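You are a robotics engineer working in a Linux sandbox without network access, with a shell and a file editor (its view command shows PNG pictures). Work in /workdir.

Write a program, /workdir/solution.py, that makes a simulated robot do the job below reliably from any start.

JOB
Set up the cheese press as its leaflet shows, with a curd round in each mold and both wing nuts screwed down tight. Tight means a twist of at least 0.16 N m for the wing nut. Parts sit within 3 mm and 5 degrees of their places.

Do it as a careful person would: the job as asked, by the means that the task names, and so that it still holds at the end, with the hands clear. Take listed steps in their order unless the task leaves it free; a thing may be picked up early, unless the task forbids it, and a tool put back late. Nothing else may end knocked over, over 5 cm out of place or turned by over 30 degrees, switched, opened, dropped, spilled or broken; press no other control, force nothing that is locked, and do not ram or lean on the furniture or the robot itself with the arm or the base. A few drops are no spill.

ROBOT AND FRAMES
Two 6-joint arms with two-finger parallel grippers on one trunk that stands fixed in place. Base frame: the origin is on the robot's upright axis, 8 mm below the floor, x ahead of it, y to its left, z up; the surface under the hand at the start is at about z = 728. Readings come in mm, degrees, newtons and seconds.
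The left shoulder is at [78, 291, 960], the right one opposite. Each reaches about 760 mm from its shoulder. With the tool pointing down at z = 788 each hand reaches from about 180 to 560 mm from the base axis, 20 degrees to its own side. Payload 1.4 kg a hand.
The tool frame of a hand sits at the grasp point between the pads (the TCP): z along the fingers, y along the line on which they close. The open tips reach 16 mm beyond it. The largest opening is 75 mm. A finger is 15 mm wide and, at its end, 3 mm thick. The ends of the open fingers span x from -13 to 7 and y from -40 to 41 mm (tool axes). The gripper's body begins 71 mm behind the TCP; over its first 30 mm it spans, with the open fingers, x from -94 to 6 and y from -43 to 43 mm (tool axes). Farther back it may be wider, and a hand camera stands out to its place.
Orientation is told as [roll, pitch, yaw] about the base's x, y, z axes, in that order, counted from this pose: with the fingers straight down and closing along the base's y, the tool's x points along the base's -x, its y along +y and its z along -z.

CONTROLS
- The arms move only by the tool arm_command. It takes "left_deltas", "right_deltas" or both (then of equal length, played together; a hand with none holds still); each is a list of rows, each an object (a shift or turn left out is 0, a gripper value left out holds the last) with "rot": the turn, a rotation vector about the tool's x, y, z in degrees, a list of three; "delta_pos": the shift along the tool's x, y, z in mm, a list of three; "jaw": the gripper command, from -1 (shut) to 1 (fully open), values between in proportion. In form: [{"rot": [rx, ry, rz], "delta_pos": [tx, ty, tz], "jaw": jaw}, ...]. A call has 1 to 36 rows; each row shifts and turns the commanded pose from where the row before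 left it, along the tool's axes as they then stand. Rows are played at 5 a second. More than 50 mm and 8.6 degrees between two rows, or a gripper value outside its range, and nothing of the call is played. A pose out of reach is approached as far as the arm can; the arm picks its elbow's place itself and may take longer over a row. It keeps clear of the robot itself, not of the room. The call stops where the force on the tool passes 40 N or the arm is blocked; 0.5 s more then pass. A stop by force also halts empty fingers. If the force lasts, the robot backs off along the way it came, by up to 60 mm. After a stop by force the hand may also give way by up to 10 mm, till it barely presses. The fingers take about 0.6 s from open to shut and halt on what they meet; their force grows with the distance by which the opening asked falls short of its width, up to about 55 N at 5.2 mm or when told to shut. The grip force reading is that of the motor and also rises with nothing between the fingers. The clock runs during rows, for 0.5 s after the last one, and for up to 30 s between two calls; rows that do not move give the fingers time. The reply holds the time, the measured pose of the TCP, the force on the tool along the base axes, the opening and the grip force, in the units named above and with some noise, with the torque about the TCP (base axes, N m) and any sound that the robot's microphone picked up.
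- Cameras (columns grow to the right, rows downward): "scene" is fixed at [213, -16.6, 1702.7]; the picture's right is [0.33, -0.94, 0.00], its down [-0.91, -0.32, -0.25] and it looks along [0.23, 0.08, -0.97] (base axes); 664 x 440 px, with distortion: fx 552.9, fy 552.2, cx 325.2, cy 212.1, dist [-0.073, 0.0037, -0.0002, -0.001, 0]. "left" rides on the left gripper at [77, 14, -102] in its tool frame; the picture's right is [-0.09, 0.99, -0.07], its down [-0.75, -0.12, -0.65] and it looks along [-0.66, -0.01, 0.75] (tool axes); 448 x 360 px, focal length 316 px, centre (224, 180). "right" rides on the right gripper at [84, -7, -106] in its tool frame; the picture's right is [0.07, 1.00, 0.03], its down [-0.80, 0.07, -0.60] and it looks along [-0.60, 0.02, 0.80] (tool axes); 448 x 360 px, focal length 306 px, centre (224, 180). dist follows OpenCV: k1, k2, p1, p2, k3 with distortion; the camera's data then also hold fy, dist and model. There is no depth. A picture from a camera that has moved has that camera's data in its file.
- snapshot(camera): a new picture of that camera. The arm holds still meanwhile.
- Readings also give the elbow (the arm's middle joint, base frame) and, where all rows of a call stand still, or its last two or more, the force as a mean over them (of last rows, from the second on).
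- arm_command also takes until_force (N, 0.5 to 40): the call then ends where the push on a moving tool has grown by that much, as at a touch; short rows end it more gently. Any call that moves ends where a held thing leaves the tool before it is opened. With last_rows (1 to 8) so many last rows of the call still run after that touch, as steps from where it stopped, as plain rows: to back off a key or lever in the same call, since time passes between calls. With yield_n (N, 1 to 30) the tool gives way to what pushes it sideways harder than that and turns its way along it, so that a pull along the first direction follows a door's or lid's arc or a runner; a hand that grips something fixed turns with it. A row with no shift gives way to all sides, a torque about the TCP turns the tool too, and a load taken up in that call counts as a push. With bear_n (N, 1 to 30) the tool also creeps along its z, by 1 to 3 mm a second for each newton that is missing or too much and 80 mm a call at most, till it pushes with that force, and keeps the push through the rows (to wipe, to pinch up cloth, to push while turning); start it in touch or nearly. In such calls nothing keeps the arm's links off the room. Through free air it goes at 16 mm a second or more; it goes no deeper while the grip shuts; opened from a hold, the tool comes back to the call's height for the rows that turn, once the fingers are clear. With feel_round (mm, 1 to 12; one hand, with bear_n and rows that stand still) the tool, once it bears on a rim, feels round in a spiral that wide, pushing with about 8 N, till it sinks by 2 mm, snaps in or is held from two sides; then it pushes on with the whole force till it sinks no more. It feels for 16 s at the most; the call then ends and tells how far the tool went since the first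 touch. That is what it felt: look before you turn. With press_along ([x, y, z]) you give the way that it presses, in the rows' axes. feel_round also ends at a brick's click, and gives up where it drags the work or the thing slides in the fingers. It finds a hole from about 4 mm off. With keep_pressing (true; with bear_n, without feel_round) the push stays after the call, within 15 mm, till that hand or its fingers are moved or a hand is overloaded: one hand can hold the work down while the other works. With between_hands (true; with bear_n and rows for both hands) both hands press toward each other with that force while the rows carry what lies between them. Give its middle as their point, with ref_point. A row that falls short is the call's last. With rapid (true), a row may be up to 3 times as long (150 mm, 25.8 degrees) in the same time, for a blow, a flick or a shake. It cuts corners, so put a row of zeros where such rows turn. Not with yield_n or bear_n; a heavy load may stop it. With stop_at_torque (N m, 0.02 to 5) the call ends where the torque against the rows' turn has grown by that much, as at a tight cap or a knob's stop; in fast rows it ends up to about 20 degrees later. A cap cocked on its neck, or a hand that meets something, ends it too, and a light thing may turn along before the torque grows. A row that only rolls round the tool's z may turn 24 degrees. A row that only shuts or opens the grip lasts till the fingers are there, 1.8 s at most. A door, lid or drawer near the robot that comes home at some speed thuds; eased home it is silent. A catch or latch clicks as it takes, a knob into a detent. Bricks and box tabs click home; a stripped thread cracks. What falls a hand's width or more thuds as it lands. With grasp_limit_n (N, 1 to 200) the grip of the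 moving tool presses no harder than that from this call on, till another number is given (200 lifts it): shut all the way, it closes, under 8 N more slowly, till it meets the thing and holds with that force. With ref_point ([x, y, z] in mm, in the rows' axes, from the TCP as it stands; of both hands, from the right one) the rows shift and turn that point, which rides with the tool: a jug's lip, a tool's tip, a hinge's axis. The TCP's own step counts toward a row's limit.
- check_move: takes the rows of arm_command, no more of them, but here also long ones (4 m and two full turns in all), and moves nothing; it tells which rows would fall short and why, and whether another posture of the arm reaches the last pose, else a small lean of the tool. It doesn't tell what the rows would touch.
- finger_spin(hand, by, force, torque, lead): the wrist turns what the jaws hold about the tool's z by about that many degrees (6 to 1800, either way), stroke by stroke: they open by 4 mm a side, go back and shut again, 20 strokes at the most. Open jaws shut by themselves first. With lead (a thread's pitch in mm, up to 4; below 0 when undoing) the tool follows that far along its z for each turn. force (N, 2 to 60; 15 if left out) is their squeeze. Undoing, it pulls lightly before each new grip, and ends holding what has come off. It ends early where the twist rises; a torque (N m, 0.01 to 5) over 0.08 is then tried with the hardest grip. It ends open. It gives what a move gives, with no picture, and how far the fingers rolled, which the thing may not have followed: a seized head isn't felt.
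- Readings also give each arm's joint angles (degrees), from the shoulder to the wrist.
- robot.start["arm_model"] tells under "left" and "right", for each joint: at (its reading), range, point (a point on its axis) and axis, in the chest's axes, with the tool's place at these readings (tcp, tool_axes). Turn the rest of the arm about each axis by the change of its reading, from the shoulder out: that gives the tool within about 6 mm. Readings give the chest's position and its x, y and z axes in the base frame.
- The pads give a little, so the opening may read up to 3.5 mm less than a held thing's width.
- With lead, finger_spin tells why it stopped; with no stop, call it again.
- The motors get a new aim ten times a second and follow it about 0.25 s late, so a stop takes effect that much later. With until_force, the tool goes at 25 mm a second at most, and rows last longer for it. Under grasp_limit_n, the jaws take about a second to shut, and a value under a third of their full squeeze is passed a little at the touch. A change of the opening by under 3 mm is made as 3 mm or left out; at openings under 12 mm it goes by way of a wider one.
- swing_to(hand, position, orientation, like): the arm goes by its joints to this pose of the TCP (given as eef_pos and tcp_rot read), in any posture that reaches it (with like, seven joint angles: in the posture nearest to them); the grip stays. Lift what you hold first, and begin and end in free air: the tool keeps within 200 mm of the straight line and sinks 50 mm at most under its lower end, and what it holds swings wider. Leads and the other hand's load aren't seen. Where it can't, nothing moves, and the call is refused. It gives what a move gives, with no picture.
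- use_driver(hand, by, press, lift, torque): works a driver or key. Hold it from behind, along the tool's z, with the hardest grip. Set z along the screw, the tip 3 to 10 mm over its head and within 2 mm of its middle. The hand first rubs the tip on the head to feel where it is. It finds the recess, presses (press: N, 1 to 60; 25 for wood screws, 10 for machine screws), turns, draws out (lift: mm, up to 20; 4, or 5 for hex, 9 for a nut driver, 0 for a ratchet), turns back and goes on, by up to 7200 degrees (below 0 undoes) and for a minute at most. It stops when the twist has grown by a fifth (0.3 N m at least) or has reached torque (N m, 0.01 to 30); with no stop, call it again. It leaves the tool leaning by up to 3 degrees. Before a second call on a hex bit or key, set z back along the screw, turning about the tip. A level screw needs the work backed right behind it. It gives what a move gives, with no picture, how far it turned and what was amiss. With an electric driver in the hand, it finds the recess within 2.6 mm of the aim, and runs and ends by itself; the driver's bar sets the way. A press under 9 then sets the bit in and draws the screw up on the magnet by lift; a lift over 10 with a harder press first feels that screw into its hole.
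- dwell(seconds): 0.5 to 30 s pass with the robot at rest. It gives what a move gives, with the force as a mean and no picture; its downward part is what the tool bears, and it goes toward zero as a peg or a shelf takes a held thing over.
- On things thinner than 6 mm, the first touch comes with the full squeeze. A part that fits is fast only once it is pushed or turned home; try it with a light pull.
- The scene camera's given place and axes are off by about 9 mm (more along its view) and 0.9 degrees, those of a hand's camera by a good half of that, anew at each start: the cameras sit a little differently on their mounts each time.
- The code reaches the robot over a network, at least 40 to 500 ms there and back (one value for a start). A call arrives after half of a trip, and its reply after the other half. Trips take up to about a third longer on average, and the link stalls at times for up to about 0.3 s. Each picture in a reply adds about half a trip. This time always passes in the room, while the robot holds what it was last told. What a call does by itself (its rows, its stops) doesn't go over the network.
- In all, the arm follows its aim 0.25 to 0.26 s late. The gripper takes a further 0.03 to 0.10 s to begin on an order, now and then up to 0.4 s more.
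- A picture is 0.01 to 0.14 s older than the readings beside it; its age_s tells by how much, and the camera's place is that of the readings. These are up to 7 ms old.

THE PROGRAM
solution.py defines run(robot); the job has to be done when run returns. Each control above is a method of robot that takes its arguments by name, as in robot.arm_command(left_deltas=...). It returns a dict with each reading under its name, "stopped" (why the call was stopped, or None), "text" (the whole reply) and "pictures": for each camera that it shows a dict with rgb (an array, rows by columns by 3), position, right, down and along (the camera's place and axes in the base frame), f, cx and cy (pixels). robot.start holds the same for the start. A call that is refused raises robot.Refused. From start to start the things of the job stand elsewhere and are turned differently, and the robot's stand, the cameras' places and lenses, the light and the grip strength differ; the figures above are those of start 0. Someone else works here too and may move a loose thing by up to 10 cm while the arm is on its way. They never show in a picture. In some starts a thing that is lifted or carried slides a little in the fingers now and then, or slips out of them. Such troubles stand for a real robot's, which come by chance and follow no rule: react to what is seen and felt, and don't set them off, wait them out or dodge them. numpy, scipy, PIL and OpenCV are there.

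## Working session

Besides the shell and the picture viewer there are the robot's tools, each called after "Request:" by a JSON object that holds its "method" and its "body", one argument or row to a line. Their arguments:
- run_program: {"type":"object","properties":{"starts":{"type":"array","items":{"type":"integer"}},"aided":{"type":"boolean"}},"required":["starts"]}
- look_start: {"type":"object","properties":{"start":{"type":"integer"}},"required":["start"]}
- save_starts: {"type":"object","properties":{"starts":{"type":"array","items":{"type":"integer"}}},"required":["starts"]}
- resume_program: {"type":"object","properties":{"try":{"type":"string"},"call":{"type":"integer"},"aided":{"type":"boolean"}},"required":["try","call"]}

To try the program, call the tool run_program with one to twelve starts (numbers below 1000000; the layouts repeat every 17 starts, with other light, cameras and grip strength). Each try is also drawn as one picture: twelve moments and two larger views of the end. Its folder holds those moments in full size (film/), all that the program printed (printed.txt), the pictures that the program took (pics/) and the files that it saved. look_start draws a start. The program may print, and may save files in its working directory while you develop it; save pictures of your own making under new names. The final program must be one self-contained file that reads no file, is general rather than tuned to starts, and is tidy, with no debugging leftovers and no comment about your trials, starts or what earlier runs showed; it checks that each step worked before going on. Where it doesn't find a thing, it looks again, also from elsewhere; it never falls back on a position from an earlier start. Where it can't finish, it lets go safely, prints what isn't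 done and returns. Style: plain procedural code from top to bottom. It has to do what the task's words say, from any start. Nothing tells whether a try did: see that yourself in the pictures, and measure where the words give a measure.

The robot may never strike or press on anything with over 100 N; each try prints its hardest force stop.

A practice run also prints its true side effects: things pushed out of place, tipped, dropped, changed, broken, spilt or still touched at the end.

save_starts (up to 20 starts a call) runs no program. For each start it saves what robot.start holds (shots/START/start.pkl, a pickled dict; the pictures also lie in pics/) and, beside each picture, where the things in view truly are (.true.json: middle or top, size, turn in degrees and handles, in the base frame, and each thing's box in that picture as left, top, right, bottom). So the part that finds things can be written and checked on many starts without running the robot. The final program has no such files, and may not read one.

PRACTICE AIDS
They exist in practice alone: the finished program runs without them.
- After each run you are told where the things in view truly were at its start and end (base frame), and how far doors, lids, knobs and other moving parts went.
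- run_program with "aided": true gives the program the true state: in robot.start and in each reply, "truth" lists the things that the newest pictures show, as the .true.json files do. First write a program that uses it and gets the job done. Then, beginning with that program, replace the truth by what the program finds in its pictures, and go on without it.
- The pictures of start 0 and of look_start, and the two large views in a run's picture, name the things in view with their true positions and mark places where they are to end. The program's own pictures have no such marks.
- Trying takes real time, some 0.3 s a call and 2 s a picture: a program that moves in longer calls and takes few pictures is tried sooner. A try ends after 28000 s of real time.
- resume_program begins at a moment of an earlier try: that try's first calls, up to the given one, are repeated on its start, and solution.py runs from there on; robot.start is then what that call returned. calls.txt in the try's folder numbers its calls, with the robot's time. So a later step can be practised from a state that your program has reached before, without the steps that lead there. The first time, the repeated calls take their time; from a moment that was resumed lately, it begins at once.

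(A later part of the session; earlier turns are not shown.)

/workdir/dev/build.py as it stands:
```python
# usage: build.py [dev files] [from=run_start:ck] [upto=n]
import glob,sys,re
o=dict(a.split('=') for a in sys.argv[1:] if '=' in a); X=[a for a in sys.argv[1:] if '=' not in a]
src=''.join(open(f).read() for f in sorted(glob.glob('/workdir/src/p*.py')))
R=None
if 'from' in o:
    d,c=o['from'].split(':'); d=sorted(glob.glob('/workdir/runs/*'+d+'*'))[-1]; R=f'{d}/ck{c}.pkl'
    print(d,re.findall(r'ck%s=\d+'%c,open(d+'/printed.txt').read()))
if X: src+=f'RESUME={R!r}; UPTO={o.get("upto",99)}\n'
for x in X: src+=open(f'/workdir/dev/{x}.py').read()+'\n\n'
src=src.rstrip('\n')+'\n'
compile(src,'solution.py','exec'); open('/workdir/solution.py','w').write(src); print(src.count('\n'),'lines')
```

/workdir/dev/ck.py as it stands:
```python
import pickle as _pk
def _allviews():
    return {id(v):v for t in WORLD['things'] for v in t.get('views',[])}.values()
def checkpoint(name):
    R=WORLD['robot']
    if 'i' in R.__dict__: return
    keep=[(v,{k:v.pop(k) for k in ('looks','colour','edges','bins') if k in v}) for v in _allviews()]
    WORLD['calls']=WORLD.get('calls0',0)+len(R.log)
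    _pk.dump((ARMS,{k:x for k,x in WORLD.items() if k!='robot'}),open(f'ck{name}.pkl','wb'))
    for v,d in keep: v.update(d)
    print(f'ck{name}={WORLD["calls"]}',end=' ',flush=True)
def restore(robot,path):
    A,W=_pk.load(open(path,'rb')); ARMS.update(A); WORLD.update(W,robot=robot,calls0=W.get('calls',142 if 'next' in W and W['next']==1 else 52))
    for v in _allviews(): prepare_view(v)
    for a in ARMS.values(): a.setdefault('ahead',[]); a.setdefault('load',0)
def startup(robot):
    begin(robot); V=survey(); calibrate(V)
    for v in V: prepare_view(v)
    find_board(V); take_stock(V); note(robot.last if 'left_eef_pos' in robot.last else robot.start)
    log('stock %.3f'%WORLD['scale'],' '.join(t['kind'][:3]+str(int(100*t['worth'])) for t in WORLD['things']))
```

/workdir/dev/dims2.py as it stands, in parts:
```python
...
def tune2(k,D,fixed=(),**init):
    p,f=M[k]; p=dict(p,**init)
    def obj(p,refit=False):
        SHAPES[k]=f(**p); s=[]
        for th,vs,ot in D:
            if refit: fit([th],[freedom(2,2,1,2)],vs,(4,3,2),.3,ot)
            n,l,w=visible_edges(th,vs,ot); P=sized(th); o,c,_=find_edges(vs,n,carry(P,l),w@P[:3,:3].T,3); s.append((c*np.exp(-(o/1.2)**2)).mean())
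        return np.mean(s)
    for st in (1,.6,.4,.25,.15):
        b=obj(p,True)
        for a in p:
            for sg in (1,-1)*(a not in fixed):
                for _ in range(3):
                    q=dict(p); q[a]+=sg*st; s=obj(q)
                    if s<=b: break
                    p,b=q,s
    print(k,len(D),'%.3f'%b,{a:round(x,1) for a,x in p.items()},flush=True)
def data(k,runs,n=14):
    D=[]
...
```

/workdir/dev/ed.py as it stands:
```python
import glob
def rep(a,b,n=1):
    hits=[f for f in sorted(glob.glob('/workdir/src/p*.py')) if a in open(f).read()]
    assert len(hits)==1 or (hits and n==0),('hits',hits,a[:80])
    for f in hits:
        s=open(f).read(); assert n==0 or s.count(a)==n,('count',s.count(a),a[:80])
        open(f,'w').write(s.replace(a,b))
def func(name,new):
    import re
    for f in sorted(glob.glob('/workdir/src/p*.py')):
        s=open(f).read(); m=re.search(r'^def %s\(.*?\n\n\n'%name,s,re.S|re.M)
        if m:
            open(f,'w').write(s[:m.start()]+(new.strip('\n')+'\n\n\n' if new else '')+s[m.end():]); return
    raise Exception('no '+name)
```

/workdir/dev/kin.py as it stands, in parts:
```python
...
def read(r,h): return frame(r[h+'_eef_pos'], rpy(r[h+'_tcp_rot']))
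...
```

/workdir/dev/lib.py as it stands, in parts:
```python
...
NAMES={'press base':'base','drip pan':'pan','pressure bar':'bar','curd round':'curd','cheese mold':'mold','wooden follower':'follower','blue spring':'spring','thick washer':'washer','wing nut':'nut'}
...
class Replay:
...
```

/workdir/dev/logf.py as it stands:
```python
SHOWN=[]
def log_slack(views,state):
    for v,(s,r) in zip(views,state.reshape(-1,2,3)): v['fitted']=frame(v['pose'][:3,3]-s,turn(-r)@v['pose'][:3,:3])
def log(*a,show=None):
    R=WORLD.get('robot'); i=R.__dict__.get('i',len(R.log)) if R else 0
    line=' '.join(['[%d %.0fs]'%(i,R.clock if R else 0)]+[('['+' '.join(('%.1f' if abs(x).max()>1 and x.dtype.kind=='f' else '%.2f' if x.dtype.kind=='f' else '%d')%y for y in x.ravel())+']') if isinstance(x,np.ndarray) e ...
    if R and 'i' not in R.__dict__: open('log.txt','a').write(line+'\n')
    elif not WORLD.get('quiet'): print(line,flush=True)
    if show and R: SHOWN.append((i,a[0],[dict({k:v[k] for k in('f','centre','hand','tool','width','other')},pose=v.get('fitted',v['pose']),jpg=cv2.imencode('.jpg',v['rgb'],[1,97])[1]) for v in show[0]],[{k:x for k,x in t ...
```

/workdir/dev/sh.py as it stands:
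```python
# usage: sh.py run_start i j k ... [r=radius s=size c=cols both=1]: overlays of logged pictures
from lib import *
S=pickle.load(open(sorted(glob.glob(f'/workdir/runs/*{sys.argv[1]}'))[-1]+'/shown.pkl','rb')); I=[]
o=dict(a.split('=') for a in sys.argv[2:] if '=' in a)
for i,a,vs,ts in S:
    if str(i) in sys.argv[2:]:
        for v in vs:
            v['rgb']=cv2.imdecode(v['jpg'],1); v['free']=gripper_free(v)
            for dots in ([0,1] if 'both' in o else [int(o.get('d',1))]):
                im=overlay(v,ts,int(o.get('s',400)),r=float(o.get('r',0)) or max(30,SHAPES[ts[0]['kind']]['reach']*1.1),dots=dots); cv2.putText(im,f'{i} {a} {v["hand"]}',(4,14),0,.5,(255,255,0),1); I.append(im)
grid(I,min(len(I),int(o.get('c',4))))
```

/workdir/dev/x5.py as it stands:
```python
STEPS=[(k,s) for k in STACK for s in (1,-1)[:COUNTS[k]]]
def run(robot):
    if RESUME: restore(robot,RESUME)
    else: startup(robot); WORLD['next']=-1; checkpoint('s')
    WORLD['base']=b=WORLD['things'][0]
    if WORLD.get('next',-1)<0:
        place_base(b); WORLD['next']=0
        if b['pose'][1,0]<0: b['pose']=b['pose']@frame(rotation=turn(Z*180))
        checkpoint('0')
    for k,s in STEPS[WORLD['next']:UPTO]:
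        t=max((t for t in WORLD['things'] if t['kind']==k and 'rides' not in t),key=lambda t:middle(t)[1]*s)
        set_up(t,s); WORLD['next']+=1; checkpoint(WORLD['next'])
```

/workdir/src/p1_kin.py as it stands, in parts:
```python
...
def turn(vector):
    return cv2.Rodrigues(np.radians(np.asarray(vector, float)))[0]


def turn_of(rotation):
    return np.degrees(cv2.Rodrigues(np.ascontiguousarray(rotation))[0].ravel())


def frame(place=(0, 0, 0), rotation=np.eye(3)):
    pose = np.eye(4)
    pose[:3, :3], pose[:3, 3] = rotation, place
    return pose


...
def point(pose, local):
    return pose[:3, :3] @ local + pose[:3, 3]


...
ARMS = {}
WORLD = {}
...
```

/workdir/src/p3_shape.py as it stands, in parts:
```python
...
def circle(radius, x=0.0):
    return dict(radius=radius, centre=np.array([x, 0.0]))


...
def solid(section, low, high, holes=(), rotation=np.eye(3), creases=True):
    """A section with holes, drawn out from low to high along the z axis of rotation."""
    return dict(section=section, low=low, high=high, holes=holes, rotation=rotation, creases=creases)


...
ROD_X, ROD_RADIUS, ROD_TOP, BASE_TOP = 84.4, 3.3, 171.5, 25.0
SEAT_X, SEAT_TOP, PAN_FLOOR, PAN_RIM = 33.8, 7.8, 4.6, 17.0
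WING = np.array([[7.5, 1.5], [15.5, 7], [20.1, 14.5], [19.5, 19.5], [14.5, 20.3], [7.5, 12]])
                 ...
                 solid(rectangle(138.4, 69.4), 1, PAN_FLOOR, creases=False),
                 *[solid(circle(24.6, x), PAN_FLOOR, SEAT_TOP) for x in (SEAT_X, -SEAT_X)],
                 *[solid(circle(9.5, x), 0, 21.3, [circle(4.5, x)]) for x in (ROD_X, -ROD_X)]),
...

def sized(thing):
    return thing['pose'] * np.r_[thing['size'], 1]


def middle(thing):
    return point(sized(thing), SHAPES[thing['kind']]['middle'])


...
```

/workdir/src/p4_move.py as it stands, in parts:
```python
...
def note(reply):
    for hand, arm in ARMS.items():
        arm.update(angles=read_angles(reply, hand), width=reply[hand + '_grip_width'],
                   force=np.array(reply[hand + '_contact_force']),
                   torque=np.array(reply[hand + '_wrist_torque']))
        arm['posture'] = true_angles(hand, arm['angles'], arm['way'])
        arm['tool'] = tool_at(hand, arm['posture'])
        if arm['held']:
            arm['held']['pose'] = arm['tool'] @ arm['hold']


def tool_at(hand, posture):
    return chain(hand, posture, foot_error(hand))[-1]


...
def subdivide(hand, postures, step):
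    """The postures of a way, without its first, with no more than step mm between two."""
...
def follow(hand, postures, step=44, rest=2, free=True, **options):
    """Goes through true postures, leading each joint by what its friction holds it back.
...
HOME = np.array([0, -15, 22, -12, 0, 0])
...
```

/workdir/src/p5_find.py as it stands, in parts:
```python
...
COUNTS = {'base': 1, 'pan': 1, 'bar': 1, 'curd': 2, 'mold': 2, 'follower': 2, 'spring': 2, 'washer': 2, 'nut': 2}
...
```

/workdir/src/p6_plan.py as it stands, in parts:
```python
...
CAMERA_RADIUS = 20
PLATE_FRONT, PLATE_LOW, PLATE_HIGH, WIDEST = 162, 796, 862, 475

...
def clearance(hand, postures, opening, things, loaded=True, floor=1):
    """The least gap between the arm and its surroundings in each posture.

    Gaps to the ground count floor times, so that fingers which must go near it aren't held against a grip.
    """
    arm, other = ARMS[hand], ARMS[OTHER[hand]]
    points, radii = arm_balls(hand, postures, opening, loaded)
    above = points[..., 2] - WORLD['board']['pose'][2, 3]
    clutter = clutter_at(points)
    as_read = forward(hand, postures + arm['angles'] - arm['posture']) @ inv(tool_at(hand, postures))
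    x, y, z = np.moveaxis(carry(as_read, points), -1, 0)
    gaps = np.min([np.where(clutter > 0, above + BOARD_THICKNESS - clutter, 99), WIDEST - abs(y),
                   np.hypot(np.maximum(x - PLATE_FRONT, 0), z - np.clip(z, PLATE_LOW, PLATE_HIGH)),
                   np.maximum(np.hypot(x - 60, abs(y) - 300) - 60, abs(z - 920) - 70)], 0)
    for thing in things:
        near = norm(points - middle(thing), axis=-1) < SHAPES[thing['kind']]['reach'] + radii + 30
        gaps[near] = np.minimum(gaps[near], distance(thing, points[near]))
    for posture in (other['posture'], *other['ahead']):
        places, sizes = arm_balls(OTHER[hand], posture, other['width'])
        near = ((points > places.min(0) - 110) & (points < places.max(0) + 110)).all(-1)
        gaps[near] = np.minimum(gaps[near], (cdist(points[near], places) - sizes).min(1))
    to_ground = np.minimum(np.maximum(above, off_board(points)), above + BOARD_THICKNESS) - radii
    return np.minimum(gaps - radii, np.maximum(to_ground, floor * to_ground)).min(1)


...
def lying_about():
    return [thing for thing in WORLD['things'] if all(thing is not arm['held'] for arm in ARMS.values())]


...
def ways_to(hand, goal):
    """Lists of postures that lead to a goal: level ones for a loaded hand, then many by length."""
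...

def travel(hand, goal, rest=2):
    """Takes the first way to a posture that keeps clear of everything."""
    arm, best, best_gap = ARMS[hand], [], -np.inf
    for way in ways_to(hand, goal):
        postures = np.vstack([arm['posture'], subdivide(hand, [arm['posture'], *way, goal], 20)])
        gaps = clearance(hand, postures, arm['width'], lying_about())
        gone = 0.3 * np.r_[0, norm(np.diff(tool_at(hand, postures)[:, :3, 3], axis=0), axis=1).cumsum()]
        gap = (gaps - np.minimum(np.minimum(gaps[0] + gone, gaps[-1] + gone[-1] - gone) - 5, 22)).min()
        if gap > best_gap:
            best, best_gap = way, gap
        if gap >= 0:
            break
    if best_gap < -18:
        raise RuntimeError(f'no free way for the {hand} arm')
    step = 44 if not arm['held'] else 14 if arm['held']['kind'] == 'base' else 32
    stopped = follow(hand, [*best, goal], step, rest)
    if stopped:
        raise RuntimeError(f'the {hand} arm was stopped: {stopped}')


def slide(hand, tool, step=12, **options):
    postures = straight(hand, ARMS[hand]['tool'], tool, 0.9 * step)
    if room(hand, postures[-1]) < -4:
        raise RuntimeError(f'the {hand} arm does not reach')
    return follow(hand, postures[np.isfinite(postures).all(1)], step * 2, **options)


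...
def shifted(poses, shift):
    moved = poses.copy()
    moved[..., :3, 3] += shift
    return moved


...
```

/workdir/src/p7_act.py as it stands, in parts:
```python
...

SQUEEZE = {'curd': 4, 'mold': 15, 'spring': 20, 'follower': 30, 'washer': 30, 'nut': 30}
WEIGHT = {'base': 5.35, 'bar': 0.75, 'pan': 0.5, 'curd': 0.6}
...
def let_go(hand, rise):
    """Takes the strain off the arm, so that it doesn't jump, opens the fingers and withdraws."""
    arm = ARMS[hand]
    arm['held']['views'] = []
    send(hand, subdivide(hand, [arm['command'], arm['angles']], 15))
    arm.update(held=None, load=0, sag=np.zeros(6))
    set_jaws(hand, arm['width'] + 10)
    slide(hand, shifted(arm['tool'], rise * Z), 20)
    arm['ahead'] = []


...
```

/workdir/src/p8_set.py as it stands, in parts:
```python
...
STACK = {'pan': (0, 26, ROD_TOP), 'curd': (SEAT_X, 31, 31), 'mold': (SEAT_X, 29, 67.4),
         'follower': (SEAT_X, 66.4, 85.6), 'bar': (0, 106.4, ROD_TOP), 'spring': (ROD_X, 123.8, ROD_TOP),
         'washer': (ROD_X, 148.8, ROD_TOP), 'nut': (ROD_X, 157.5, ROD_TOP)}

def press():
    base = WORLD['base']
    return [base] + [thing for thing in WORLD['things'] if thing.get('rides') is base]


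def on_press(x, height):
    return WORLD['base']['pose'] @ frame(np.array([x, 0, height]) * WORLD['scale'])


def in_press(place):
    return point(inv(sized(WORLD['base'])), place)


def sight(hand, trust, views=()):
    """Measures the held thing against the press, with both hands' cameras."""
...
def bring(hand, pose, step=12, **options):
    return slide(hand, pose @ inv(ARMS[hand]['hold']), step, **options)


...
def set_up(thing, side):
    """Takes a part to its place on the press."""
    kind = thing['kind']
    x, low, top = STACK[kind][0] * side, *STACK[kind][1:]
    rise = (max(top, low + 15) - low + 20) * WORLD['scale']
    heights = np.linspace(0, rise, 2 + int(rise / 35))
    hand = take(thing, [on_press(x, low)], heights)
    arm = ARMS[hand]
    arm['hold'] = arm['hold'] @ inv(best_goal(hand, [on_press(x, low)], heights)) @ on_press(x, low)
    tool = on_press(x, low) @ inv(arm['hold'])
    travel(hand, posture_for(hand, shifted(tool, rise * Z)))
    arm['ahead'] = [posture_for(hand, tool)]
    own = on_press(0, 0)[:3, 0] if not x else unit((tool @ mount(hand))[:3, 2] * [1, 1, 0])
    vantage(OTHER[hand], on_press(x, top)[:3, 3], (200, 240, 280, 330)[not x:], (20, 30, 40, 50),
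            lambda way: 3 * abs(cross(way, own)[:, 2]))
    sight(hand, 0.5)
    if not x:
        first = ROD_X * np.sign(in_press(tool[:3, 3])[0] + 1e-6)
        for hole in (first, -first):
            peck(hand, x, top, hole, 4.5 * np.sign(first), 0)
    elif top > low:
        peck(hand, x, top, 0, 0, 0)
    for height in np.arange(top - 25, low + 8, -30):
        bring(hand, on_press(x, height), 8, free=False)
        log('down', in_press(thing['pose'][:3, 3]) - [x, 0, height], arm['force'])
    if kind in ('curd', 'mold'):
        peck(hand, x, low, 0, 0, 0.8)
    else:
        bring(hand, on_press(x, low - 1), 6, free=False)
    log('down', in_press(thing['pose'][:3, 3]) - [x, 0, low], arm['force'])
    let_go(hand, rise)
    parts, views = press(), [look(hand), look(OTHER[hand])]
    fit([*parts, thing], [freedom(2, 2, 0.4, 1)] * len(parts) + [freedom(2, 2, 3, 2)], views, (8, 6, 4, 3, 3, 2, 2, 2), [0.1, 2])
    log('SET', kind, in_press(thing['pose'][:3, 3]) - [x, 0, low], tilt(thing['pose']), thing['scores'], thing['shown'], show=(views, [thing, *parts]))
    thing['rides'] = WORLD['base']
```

View /workdir/dev/v.png

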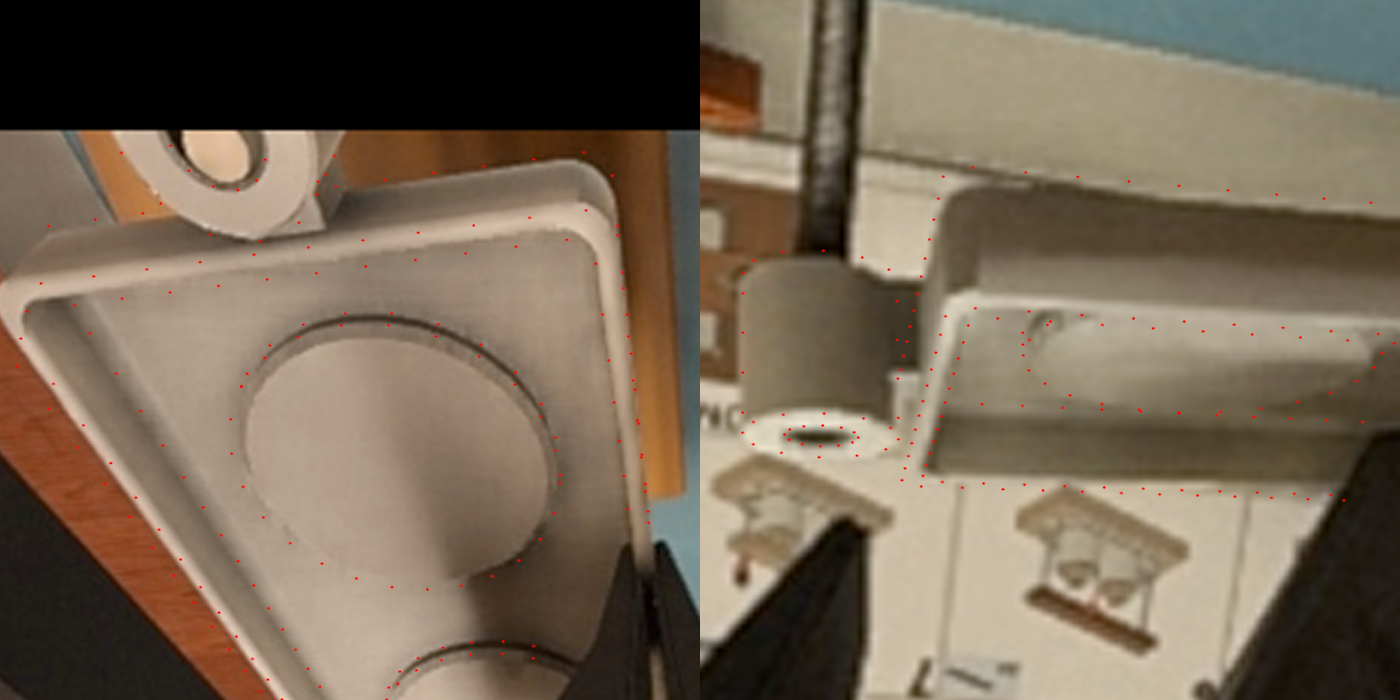

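```bash
cd /workdir/dev && cat > e1.py <<'EOF'
from ed import *
rep("33.8, 7.8, 4.6, 17.0","33.8, 7.0, 3.0, 14.5")
rep("*[solid(circle(24.6, x), PAN_FLOOR, SEAT_TOP) for x in (SEAT_X, -SEAT_X)],","""*[solid(circle(radius, x), top - 0.4, top) for x in (SEAT_X, -SEAT_X)
                   for radius, top in ((24.6, PAN_FLOOR + 0.8), (23, SEAT_TOP))],""")
rep("""def sized(thing):
    return thing['pose'] * np.r_[thing['size'], 1]
""","""def sized(thing):
    \"\"\"The thing's pose with its scale, and with the squash that fingers give a soft thing.\"\"\"
    return thing['pose'] @ thing.get('squash', np.eye(4)) * np.r_[thing['size'], 1]
""")
rep("""            arm['held']['pose'] = arm['tool'] @ arm['hold']
""","""            thing, closing = arm['held'], arm['hold'][1, :3]
            thing['pose'] = arm['tool'] @ arm['hold']
            if thing['kind'] == 'curd':
                give = np.clip(1 - arm['width'] / (45 * WORLD['scale']), 0, 0.25)
                thing['squash'] = frame(rotation=np.eye(3) - give * np.outer(closing, closing))
""")
rep("""    arm['held']['views'] = []
""","""    arm['held'].update(views=[], squash=np.eye(4))
""")
rep("'curd': 4,","'curd': 3,")
rep("162, 796, 862","170, 794, 865")
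rep("""                   np.maximum(np.hypot(x - 60, abs(y) - 300) - 60, abs(z - 920) - 70)], 0)""","""                   np.maximum(np.hypot(x - 60, abs(y) - 300) - 60, abs(z - 920) - 70),
                   np.hypot(x + 40, np.maximum(abs(y) - 40, 0)) - 85], 0)""")
rep("""    for posture in (other['posture'], *other['ahead']):""","""    for posture in (other['posture'], *other['ahead']) if loaded or other['held'] else [HOME]:""")
func('travel','''
def travel(hand, goal, rest=2):
    """Takes the first way to a posture that keeps well clear of everything, or else the clearest."""
    arm, best, best_gap = ARMS[hand], None, -np.inf
    for way in ways_to(hand, goal):
        postures = np.vstack([arm['posture'], subdivide(hand, [arm['posture'], *way, goal], 20)])
        gaps = clearance(hand, postures, max(arm['width'], arm['opening']), lying_about())
        gone = 0.3 * np.r_[0, norm(np.diff(tool_at(hand, postures)[:, :3, 3], axis=0), axis=1).cumsum()]
        wanted = np.minimum(np.minimum(gaps[0] + gone, gaps[-1] + gone[-1] - gone) - 5, 22)
        if (gaps - wanted).min() > best_gap and (gaps > np.minimum(wanted, 3)).all():
            best, best_gap = way, (gaps - wanted).min()
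        if best_gap >= 0:
            break
    if best is None:
        raise RuntimeError(f'no free way for the {hand} arm')
    step = 44 if not arm['held'] else 14 if arm['held']['kind'] == 'base' else 32
    stopped = follow(hand, [*best, goal], step, rest)
    if stopped:
        raise RuntimeError(f'the {hand} arm was stopped: {stopped}')
''')
s=open('../src/p8_set.py').read()
a=s.index('STACK ='); b=s.index('def press')
s=s[:a]+"""STACK = {'pan': (0, 27, ROD_TOP), 'curd': (SEAT_X, 34, 34), 'mold': (SEAT_X, 30, 70.4),
         'follower': (SEAT_X, 70.4, 87.6), 'bar': (0, 110.6, ROD_TOP), 'spring': (ROD_X, 128, ROD_TOP),
         'washer': (ROD_X, 153, ROD_TOP), 'nut': (ROD_X, 161.7, ROD_TOP)}


"""+s[b:]
open('../src/p8_set.py','w').write(s)
func('bring','''
def lower(hand, pose, step):
    """Takes the held thing down to a pose, and learns by how much the arm misses it sideways."""
    arm = ARMS[hand]
    slide(hand, shifted(pose, arm['lead']) @ inv(arm['hold']), step, free=False)
    miss = (arm['held']['pose'] - pose)[:3, 3]
    arm['lead'] = arm['lead'] - np.clip(miss, -3, 3) * [0.6, 0.6, 0]
    log('lower', miss @ WORLD['base']['pose'][:3, :3], turn_of(arm['held']['pose'][:3, :3] @ pose[:3, :3].T), 'lead', arm['lead'] @ WORLD['base']['pose'][:3, :3], arm['force'])
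    return miss[2]
''')
func('peck','''
def peck(hand, x, top, hole=0, lean=0):
    """Dips the held thing on to a top again and again, correcting its aim, till it goes over it.

    hole is the place along the thing's x that has to meet the top. A curd only has to land on its middle.
    """
    arm, thing = ARMS[hand], ARMS[hand]['held']
    for attempt in range(12):
        aim = on_press(x + hole, top) @ frame(rotation=turn(Y * lean)) @ frame(-hole * X * WORLD['scale'])
        slide(hand, shifted(aim, 9 * Z + arm['lead']) @ inv(arm['hold']), 6, rest=1, free=False)
        lower(hand, shifted(aim, (-1.5 if thing['kind'] == 'curd' else -5.5) * Z), 3.5, hole)
        sight(hand, 1.5)
        miss = in_press(point(sized(thing), hole * X)) - [x + hole, 0, top]
        log('peck', hole, 'miss', miss)
        if miss[2] < -2 or (thing['kind'] == 'curd' and norm(miss[:2]) < 1 + attempt / 8):
            return
    raise RuntimeError(f'the {thing["kind"]} does not go into its place')
''')
rep("def lower(hand, pose, step):","def lower(hand, pose, step, hole=0):")
rep("miss = (arm['held']['pose'] - pose)[:3, 3]","miss = point(arm['held']['pose'] - pose, hole * X)")
rep("""    sight(hand, 0.5)
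""","""    arm['lead'] = np.zeros(3)
    sight(hand, 0.5)
    lower(hand, on_press(x, top + (8 if x else 12)), 4)
""")
rep("""        bring(hand, on_press(x, height), 8, free=False)
        log('down', in_press(thing['pose'][:3, 3]) - [x, 0, height], arm['force'])
    if kind in ('curd', 'mold'):
        peck(hand, x, low, 0, 0, 0.8)
    else:
        bring(hand, on_press(x, low - 1), 6, free=False)
    log('down', in_press(thing['pose'][:3, 3]) - [x, 0, low], arm['force'])
""","""        lower(hand, on_press(x, height), 8)
    if kind in ('curd', 'mold'):
        peck(hand, x, STACK['curd'][1])
    else:
        lower(hand, on_press(x, low - 1), 6)
""")
rep("4.5 * np.sign(first), 0)","4.5 * np.sign(first))")
rep("peck(hand, x, top, 0, 0, 0)","peck(hand, x, top)")
rep("low + 15) - low + 20)","low + 15) - low + 24)")
EOF
python e1.py; python build.py logf ck x5 rec from=015_start102:1 upto=12
```

```text
/workdir/runs/015_start102 ['ck1=90']
1681 lines
```

Request:
{"method": "resume_program", "body": {
  "try": "015_start102",
  "call": 142,
  "aided": true
}}

```text
start 102: the program ran to its end; ended at 452 s after 185 calls; force stops 0; side effects: none; picture: runs/018_start102/film.png
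truly, at the start (base frame, mm): press base middle [468.0, -3.0, 829.0], turned -97.0 degrees; drip pan middle [350.0, 17.0, 752.0], turned 83.0 degrees; pressure bar middle [234.0, -2.0, 750.0], turned -97.0 degrees; curd round middle [386.0, 215.0, 760.0], turned 84.0 degrees; cheese mold middle [575.0, 203.0, 764.0], turned -162.0 degrees; wooden follower middle [567.0, 111.0, 756.0], turned -108.0 degrees; blue spring middle [455.0, 128.0, 754.0], turned 167.0 degrees; thick washer middle [311.0, 205.0, 746.0], turned -27.0 degrees; curd round middle [452.0, -211.0, 760.0], turned -65.0 degrees; cheese mold middle [562.0, -147.0, 766.0], turned -108.0 degrees; wooden follower middle [346.0, -187.0, 762.0], turned -1.0 degrees; blue spring middle [264.0, -142.0, 754.0], turned -14.0 degrees; thick washer middle [285.0, -180.0, 746.0], turned -134.0 degrees; wing nut middle [245.0, 138.0, 750.0], turned -119.0 degrees; wing nut middle [289.0, -242.0, 752.0], turned 33.0 degrees; blue work board middle [376.0, 9.0, 735.0], turned -90.0 degrees
truly, at the end (base frame, mm): press base middle [328.0, 2.0, 829.0], turned -89.0 degrees; drip pan middle [328.0, 2.0, 779.0], turned 91.0 degrees; pressure bar middle [219.0, 1.0, 750.0], turned -97.0 degrees; cheese mold middle [328.0, 36.0, 802.0], turned -103.0 degrees; wooden follower middle [329.0, 35.0, 834.0], turned -80.0 degrees; blue spring middle [455.0, 128.0, 754.0], turned 167.0 degrees; thick washer middle [312.0, 205.0, 746.0], turned -27.0 degrees; cheese mold middle [330.0, -33.0, 802.0], turned -174.0 degrees; wooden follower middle [331.0, -33.0, 834.0], turned 31.0 degrees; blue spring middle [264.0, -142.0, 754.0], turned -14.0 degrees; thick washer middle [285.0, -180.0, 746.0], turned -134.0 degrees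; wing nut middle [247.0, 141.0, 749.0], turned -119.0 degrees; wing nut middle [289.0, -242.0, 752.0], turned 33.0 degrees; blue work board middle [376.0, 9.0, 735.0], turned -90.0 degrees; folded red t-shirt middle [312.0, 412.0, 760.0], turned -89.0 degrees; folded yellow t-shirt middle [310.0, 415.0, 738.0], turned -92.0 degrees
ck2=171 ck3=207 ck4=238 ck5=267 ck6=293 ck7=318    [184 451s] arm_command right joints allow a turn about the tool's z of: [140.0, -20.0] | stopped in row 3 (right hand): the held thing left the tool; the commanded pose is now the measured one
Traceback (most recent call last):
  File "solution.py", line 1678, in run
    try: _run(R)
         ~~~~^^^
  File "solution.py", line 1653, in run
    set_up(t,s); WORLD['next']+=1; checkpoint(WORLD['next'])
    ~~~~~~^^^^^
  File "solution.py", line 1577, in set_up
    hand = take(thing, [on_press(x, low)], heights)
  File "solution.py", line 1408, in take
    check_grip(hand)
    ~~~~~~~~~~^^^^^^
  File "solution.py", line 1378, in check_grip
    check_width(hand)
    ~~~~~~~~~~~^^^^^^
  File "solution.py", line 1371, in check_width
    raise RuntimeError(f'the {kind} slipped out of the fingers')
RuntimeError: the bar slipped out of the fingers
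real 362 s, robot 352 s
```

```bash
cd /workdir && grep -v "still\|sight\|closed\|] at" runs/018_start102/log.txt | cut -c1-130
```

```text
[0 0s] take curd [376.3 211.4 758.7] tilt 1 left 11 -5.2
[11 220s] grip curd [-0.1 -0.0 1.4] [-0.01 0.96 0.37] [0.79] [50]
[16 231s] lower [-2.1 0.2 2.2] [-0.09 -0.11 -0.02] lead [1.2 -0.1 -0.0] [-0.3 0.4 1.4]
[18 234s] lower [-1.2 -0.6 2.3] [-0.20 -0.24 -0.06] lead [2.0 0.2 -0.0] [-0.50 0.10 0.70]
[20 234s] peck 0 miss [-1.0 -1.1 0.9]
[22 237s] lower [0.6 -1.2 2.5] [-0.06 -0.13 0.02] lead [1.6 1.0 -0.0] [-0.2 -0.6 1.5]
[24 237s] peck 0 miss [0.51 -0.31 0.77]
[29 241s] SET curd [-0.76 0.75 0.25] 0.88 [0.43 0.55] [78 76]
[29 241s] take curd [438.0 -215.2 758.5] tilt 1 right 11 -5.3
[39 256s] grip curd [-0.73 -0.18 0.88] [0.07 0.59 -0.21] [0.79] [53]
[44 266s] lower [2.3 -0.5 3.3] [0.25 -0.18 0.36] lead [-1.4 0.3 -0.0] [-0.10 0.10 0.60]
[46 269s] lower [0.2 -0.6 3.3] [0.27 -0.35 -0.02] lead [-1.5 0.7 0.0] [-0.40 -0.20 1.00]
[48 269s] peck 0 miss [0.5 -1.4 1.3]
[50 272s] lower [1.8 -0.6 4.0] [0.65 -0.23 -0.02] lead [-2.6 1.0 0.0] [-0.8 -0.1 1.9]
[52 272s] peck 0 miss [1.9 -0.4 2.3]
[54 275s] lower [-1.0 -0.9 2.7] [0.14 -0.26 0.06] lead [-2.0 1.5 0.0] [-0.70 0.60 0.50]
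[56 275s] peck 0 miss [-1.0 -1.1 1.4]
[58 279s] lower [0.5 0.4 3.4] [0.45 -0.22 0.01] lead [-2.3 1.3 0.0] [-0.9 0.2 1.8]
[60 279s] peck 0 miss [0.4 0.2 1.8]
[65 283s] SET curd [1.5 1.0 0.4] 0.79 [0.44 0.57] [78 76]
[65 283s] take mold [565.2 197.7 763.5] tilt 15 left 7 -9.6
[77 301s] grip mold [-0.05 -0.84 0.23] [0.5 0.4 -1.1] [0.76] [80]
[82 314s] lower [-2.7 0.4 0.4] [-0.09 -0.21 -0.35] lead [1.6 -0.2 -0.0] [-0.9 -0.4 1.2]
[84 317s] lower [-0.5 1.4 -0.6] [-0.14 0.07 -0.10] lead [1.9 -1.1 0.0] [-0.2 1.2 1.6]
[86 317s] peck 0 miss [-1.4 1.5 -6.5]
[87 319s] lower [-1.1 -0.5 -0.0] [-0.43 -0.07 -0.32] lead [2.5 -0.8 0.0] [-0.8 0.1 1.2]
[89 322s] lower [1.1 -0.4 2.8] [-0.18 -0.31 -0.31] lead [1.9 -0.5 -0.0] [-1.1 -0.6 3.4]
[91 322s] peck 0 miss [1.4 0.5 -3.1]
[96 326s] SET mold [-0.23 -0.76 -0.39] 1.15 [0.67 0.53] [78 92]
[96 326s] take mold [550.6 -152.4 762.2] tilt 24 right 7 -10.3
[106 343s] grip mold [-0.13 -0.37 -0.57] [0.19 -0.35 -0.25] [0.76] [79]
[111 355s] lower [2.9 -0.8 2.8] [0.69 0.01 0.07] lead [-1.7 0.5 -0.0] [-0.3 -0.2 1.8]
[113 358s] lower [1.9 -0.4 2.9] [0.94 -0.39 0.13] lead [-2.9 0.8 -0.0] [-0.20 0.60 0.60]
[115 358s] peck 0 miss [2.4 0.3 -2.4]
[116 360s] lower [0.8 0.3 2.7] [0.78 -0.59 0.11] lead [-3.4 0.6 0.0] [-0.7 -0.3 1.3]
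[118 363s] lower [0.7 -1.1 3.4] [0.56 -0.35 0.52] lead [-3.8 1.3 -0.0] [-0.2 1.2 1.9]
[120 363s] peck 0 miss [0.6 -1.1 -2.2]
[125 368s] SET mold [1.1 -1.0 -0.6] 1.50 [0.65 0.53] [87 81]
[125 368s] take follower [556.4 106.0 754.0] tilt 20 left 7 -8.0
[136 385s] grip follower [-0.92 -0.15 0.07] [0.07 -0.80 -0.06] [0.62] [76]
[141 396s] lower [1.2 2.8 -3.6] [0.52 0.70 -0.23] lead [-0.7 -1.7 0.0] [-0.9 -0.2 1.4]
[143 399s] lower [-0.7 0.8 -2.9] [0.43 0.50 -0.19] lead [-0.3 -2.2 0.0] [0.1 -0.6 1.9]
[145 399s] peck 0 miss [-1.2 0.6 -8.0]
[146 401s] lower [-1.8 -3.4 1.6] [0.23 -0.58 -0.41] lead [0.80 -0.39 0.00] [-1.2 0.0 2.1]
[151 404s] SET follower [-0.6 -1.5 1.0] 0.42 [0.48 0.40] [54 41]
[151 404s] take follower [332.0 -190.8 760.7] tilt 1 right 11 -3.3
[161 420s] grip follower [-0.4 0.0 1.9] [-0.2 -1.9 -0.0] [0.72] [62]
[166 430s] lower [1.1 -0.1 -0.4] [0.10 0.13 0.37] lead [-0.64 0.08 -0.00] [1.3 1.9 0.6]
[168 433s] lower [0.1 -2.1 1.4] [0.33 -0.37 0.18] lead [-0.7 1.3 -0.0] [-0.4 0.0 1.5]
[170 433s] peck 0 miss [-0.1 -1.9 -3.9]
[171 435s] lower [0.3 -1.5 2.5] [0.48 -0.52 -0.14] lead [-0.9 2.2 -0.0] [0.1 -0.4 2.1]
[176 439s] SET follower [0.2 -2.2 0.4] 0.92 [0.53 0.50] [75 39]
[176 439s] take bar [221.5 -4.9 747.7] tilt 2 right 31 -6.3
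```

```bash
cd /workdir && tail -5 runs/018_start102/log.txt | cut -c1-150; cd dev; python - <<'EOF'
from lib import *
R=Replay('018_start102')
for n,k,o in R.log[-5:]:
    if n!='snapshot': print(len(k['right_deltas']),o['right_eef_pos'],o['right_tcp_rot'],o['right_contact_force'],o['right_grip_width'],o['right_finger_force'],o['stopped'],[x for x in o if not x.startswith(('left','right'))])
EOF
```

```text
[176 439s] take bar [221.5 -4.9 747.7] tilt 2 right 31 -6.3
[179 445s] still bar [0.14 0.32 -0.03] [0.72 0.87 0.76 0.80 0.81 0.81 0.85] 76
[181 446s] still bar [-0.07 0.34 -0.20] [0.86 0.75 0.81 0.79 0.82 0.85 0.83] 76
[182 448s] at [1.7 0.9 -0.1]
[183 449s] closed bar 30.90 31.12
4 [223.8, 8.5, 759.9] [3.6, -3.0, 82.4] [-0.9, -1.2, 3.4] 45.2 0.0 None ['stopped', 'text', 'clock', 'chest position', 'chest axes', 'truth', 'pictures']
3 [224.3, 9.2, 759.9] [3.5, -3.1, 82.5] [1.0, 1.2, 6.8] 30.9 55.1 None ['stopped', 'text', 'clock', 'chest position', 'chest axes', 'truth', 'pictures']
3 [225.1, 10.9, 778.0] [3.5, -3.4, 82.6] [1.3, 0.6, -2.2] 0.0 42.0 stopped in row 3 (right hand): the held thing left the tool; the commanded pose is now the measured one ['stopped', 'text', 'clock', 'chest position', 'chest axes', 'stopped in row 3 (right hand)', 'truth', 'pictures']
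5 [226.6, 8.7, 806.2] [2.3, -2.9, 82.5] [0.7, -0.3, -2.3] 0.0 41.8 None ['stopped', 'text', 'clock', 'chest position', 'chest axes', 'truth', 'pictures']
```

```bash
cd /workdir/dev && python - <<'EOF'
s=open('x5.py').read()
s=s.replace("        set_up(t,s); WORLD['next']+=1;","""        for _ in range(3):
            try: set_up(t,s); break
            except RuntimeError as e:
                print(e)
                if 'slipped' not in str(e): raise
        WORLD['next']+=1;""")
open('x5.py','w').write(s)
EOF
python build.py logf ck x5 rec from=018_start102:7 upto=12
```

```text
/workdir/runs/018_start102 ['ck7=318']
1686 lines
```

Request:
{"method": "resume_program", "body": {
  "try": "018_start102",
  "call": 318,
  "aided": true
}}

```text
start 102: the program ran to its end; ended at 637 s after 146 calls; force stops 0; side effects: none; picture: runs/019_start102/film.png
truly, at the start (base frame, mm): press base middle [468.0, -3.0, 829.0], turned -97.0 degrees; drip pan middle [350.0, 17.0, 752.0], turned 83.0 degrees; pressure bar middle [234.0, -2.0, 750.0], turned -97.0 degrees; curd round middle [386.0, 215.0, 760.0], turned 84.0 degrees; cheese mold middle [575.0, 203.0, 764.0], turned -162.0 degrees; wooden follower middle [567.0, 111.0, 756.0], turned -108.0 degrees; blue spring middle [455.0, 128.0, 754.0], turned 167.0 degrees; thick washer middle [311.0, 205.0, 746.0], turned -27.0 degrees; curd round middle [452.0, -211.0, 760.0], turned -65.0 degrees; cheese mold middle [562.0, -147.0, 766.0], turned -108.0 degrees; wooden follower middle [346.0, -187.0, 762.0], turned -1.0 degrees; blue spring middle [264.0, -142.0, 754.0], turned -14.0 degrees; thick washer middle [285.0, -180.0, 746.0], turned -134.0 degrees; wing nut middle [245.0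, 138.0, 750.0], turned -119.0 degrees; wing nut middle [289.0, -242.0, 752.0], turned 33.0 degrees; blue work board middle [376.0, 9.0, 735.0], turned -90.0 degrees
truly, at the end (base frame, mm): press base middle [328.0, 2.0, 829.0], turned -89.0 degrees; drip pan middle [328.0, 3.0, 779.0], turned 91.0 degrees; pressure bar middle [329.0, 1.0, 863.0], turned -89.0 degrees; cheese mold middle [335.0, 31.0, 804.0], turned -98.0 degrees; wooden follower middle [336.0, 29.0, 834.0], turned -88.0 degrees; blue spring middle [326.0, 88.0, 885.0], turned 156.0 degrees; thick washer middle [292.0, 134.0, 746.0], turned -158.0 degrees; cheese mold middle [329.0, -33.0, 802.0], turned -175.0 degrees; wooden follower middle [330.0, -34.0, 834.0], turned 29.0 degrees; blue spring middle [328.0, -84.0, 885.0], turned 92.0 degrees; thick washer middle [329.0, -84.0, 902.0], turned -73.0 degrees; wing nut middle [247.0, 141.0, 749.0], turned -119.0 degrees; wing nut middle [289.0, -242.0, 752.0], turned 33.0 degrees; blue work board middle [376.0, 9.0, 735.0], turned -90.0 degrees; clothespin middle [607.0, -141.0, 737.0], turned -102.0 degrees; napkin middle [280.0, -374.0, 748.0], its own corners [[359.0, -297.0, 773.0], [201.0, -307.0, 742.0], [210.0, -439.0, 733.0], [365.0, -410.0, 739.0]], 24% lying open
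ck8=348 ck9=376 ck10=406 ck11=433 ck12=464 real 324 s, robot 314 s
```

```bash
cd /workdir && grep -v "still\|closed\|] at\|lower" runs/019_start102/log.txt | cut -c1-130
```

```text
[0 0s] take bar [221.5 -4.9 747.7] tilt 2 right 31 -6.3
[10 453s] grip bar [-1.8 -0.2 0.1] [0.53 0.59 0.12] [0.88] [55]
[14 459s] sight base [-0.1 1.1 -1.7] [0.87 0.61] bar [-0.1 -1.3 0.1] [0.5 1.9 -0.1] [0.78 0.66] [53 76]
[19 465s] sight base [1.1 0.0 0.7] [0.89 0.63] bar [0.0 -1.2 -0.0] [0.18 -0.19 -0.05] [0.75 0.60] [52 90]
[19 465s] peck -84.40 miss [-0.8 0.6 -5.7]
[23 468s] sight base [-0.35 0.09 -0.09] [0.92 0.61] bar [0.42 -0.49 -0.30] [0.18 -0.56 0.08] [0.74 0.55] [51 103]
[23 468s] peck 84.40 miss [-0.9 -0.1 -4.1]
[30 477s] SET bar [-1.3 -1.1 -0.6] 0.84 [0.73 0.64] [70 136]
[30 477s] take spring [443.7 123.8 752.5] tilt 0 left 11 -7.3
[42 495s] grip spring [0.06 -0.03 0.35] [0.2 -1.1 0.0] [0.54] [26]
[46 502s] sight base [-1.8 0.5 -1.1] [0.72 0.48] spring [-0.81 0.35 0.78] [-0.5 -1.4 0.1] [0.65 0.43] [25 22]
[51 507s] sight base [1.8 0.5 0.3] [0.78 0.60] spring [-0.14 0.47 0.30] [-0.37 -0.73 -0.00] [0.58 0.34] [26 19]
[51 507s] peck 0 miss [-0.6 1.0 -4.5]
[58 515s] SET spring [-0.5 1.2 0.9] 1.31 [0.73 0.41] [48 49]
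[58 515s] take spring [250.3 -145.6 752.1] tilt 0 right 11 -8.0
[68 533s] grip spring [-0.24 0.24 0.44] [-0.3 -2.4 0.0] [0.69] [30]
[72 543s] sight base [0.30 0.97 -0.21] [0.64 0.59] spring [0.11 -0.39 0.77] [-0.9 -1.3 -0.2] [0.71 0.57] [28 19]
[77 548s] sight base [2.8 0.4 -0.3] [0.69 0.63] spring [1.1 0.7 0.2] [1.2 -1.4 0.0] [0.62 0.28] [28 11]
[77 548s] peck 0 miss [-2.1 5.3 0.5]
[81 552s] sight base [-1.4 -0.2 0.1] [0.76 0.66] spring [-0.03 -0.16 0.07] [-0.31 0.20 0.01] [0.61 0.46] [29 12]
[81 552s] peck 0 miss [0.3 -0.8 -5.7]
[88 560s] SET spring [-0.44 0.86 0.54] 0.36 [0.71 0.43] [49 48]
[88 560s] take washer [301.5 202.0 743.4] tilt 1 left 10 -3.9
[100 576s] grip washer [-0.69 0.01 0.45] [0.0 -1.7 0.0] [0.61] [38]
[104 584s] sight base [-0.97 -0.74 -0.07] [0.71 0.49] washer [-0.1 -0.1 -1.5] [2.5 1.4 -0.0] [0.74 0.16] [40 21]
[109 590s] sight base [0.64 0.75 0.39] [0.73 0.65] washer [-0.44 0.29 -0.59] [1.1 1.2 -0.0] [0.63 0.09] [37 30]
[109 590s] peck 0 miss [-0.4 -0.8 -4.1]
[115 596s] SET washer [-0.8 -1.0 14.4] 2.82 [0.12 0.14] [58 56]
[115 596s] take washer [271.7 -182.9 743.8] tilt 2 right 10 -3.8
[127 613s] grip washer [-2.3 0.6 3.4] [-2.8 -0.8 3.9] [0.72] [40]
[131 622s] sight base [-0.42 0.08 -0.83] [0.61 0.59] washer [-1.5 -1.2 1.9] [-0.8 1.7 -0.1] [0.57 0.25] [39 18]
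[136 627s] sight base [0.7 1.1 -0.1] [0.63 0.74] washer [-0.19 -0.34 0.27] [-0.63 0.66 -0.00] [0.58 0.38] [37 17]
[136 627s] peck 0 miss [-2.9 0.3 -1.3]
[140 631s] sight base [-0.28 0.29 -0.09] [0.61 0.75] washer [-0.23 -0.09 0.31] [-0.8 1.2 -0.1] [0.60 0.45] [36 18]
[140 631s] peck 0 miss [0.0 -1.0 -4.3]
[146 637s] SET washer [-0.8 -0.7 -1.1] 1.12 [0.65 0.44] [51 50]
```

```bash
cd /workdir/dev && cat > tr.py <<'EOF'
# usage: tr.py run [names] : when things truly moved
from lib import *
R=Replay(sys.argv[1]); last={}
for i,(n,k,o) in enumerate(R.log):
    if n!='snapshot': continue
    for t in o.get('truth') or []:
        kind=NAMES.get(t['name'])
        if kind in sys.argv[2:] and all(norm(np.subtract(t['centre'],c))>1.5 or tl!=t['tilt'] for c,tl in last.setdefault(kind,[])[-(1 if COUNTS[kind]==1 else 99):]):
            last[kind].append((t['centre'],t['tilt'])); print(i+1,kind,*map(int,t['centre']),'yaw',t['yaw'],'tilt',t['tilt'],end=' | ')
print()
EOF
python tr.py 019_start102 mold base washer; python sh.py 019_start102 72 77 104 109 s=390 r=32 c=4
```

```text
3 base 328 2 829 yaw -89.0 tilt 0 | 3 mold 335 31 804 yaw -98.0 tilt 5 | 3 washer 312 205 746 yaw -27.0 tilt 0 | 3 mold 329 -33 802 yaw -175.0 tilt 0 | 3 washer 285 -180 746 yaw -134.0 tilt 0 | 100 washer 312 205 793 yaw -26.0 tilt 1 | 103 washer 327 90 946 yaw -71.0 tilt 5 | 108 washer 326 90 921 yaw -70.0 tilt 2 | 114 washer 292 134 746 yaw -158.0 tilt 0 | 127 washer 286 -178 794 yaw -135.0 tilt 1 | 130 washer 328 -87 952 yaw -72.0 tilt 4 | 135 washer 328 -87 921 yaw -72.0 tilt 3 | 139 washer 329 -84 918 yaw -72.0 tilt 3 | 145 washer 329 -84 902 yaw -73.0 tilt 0 | 
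```

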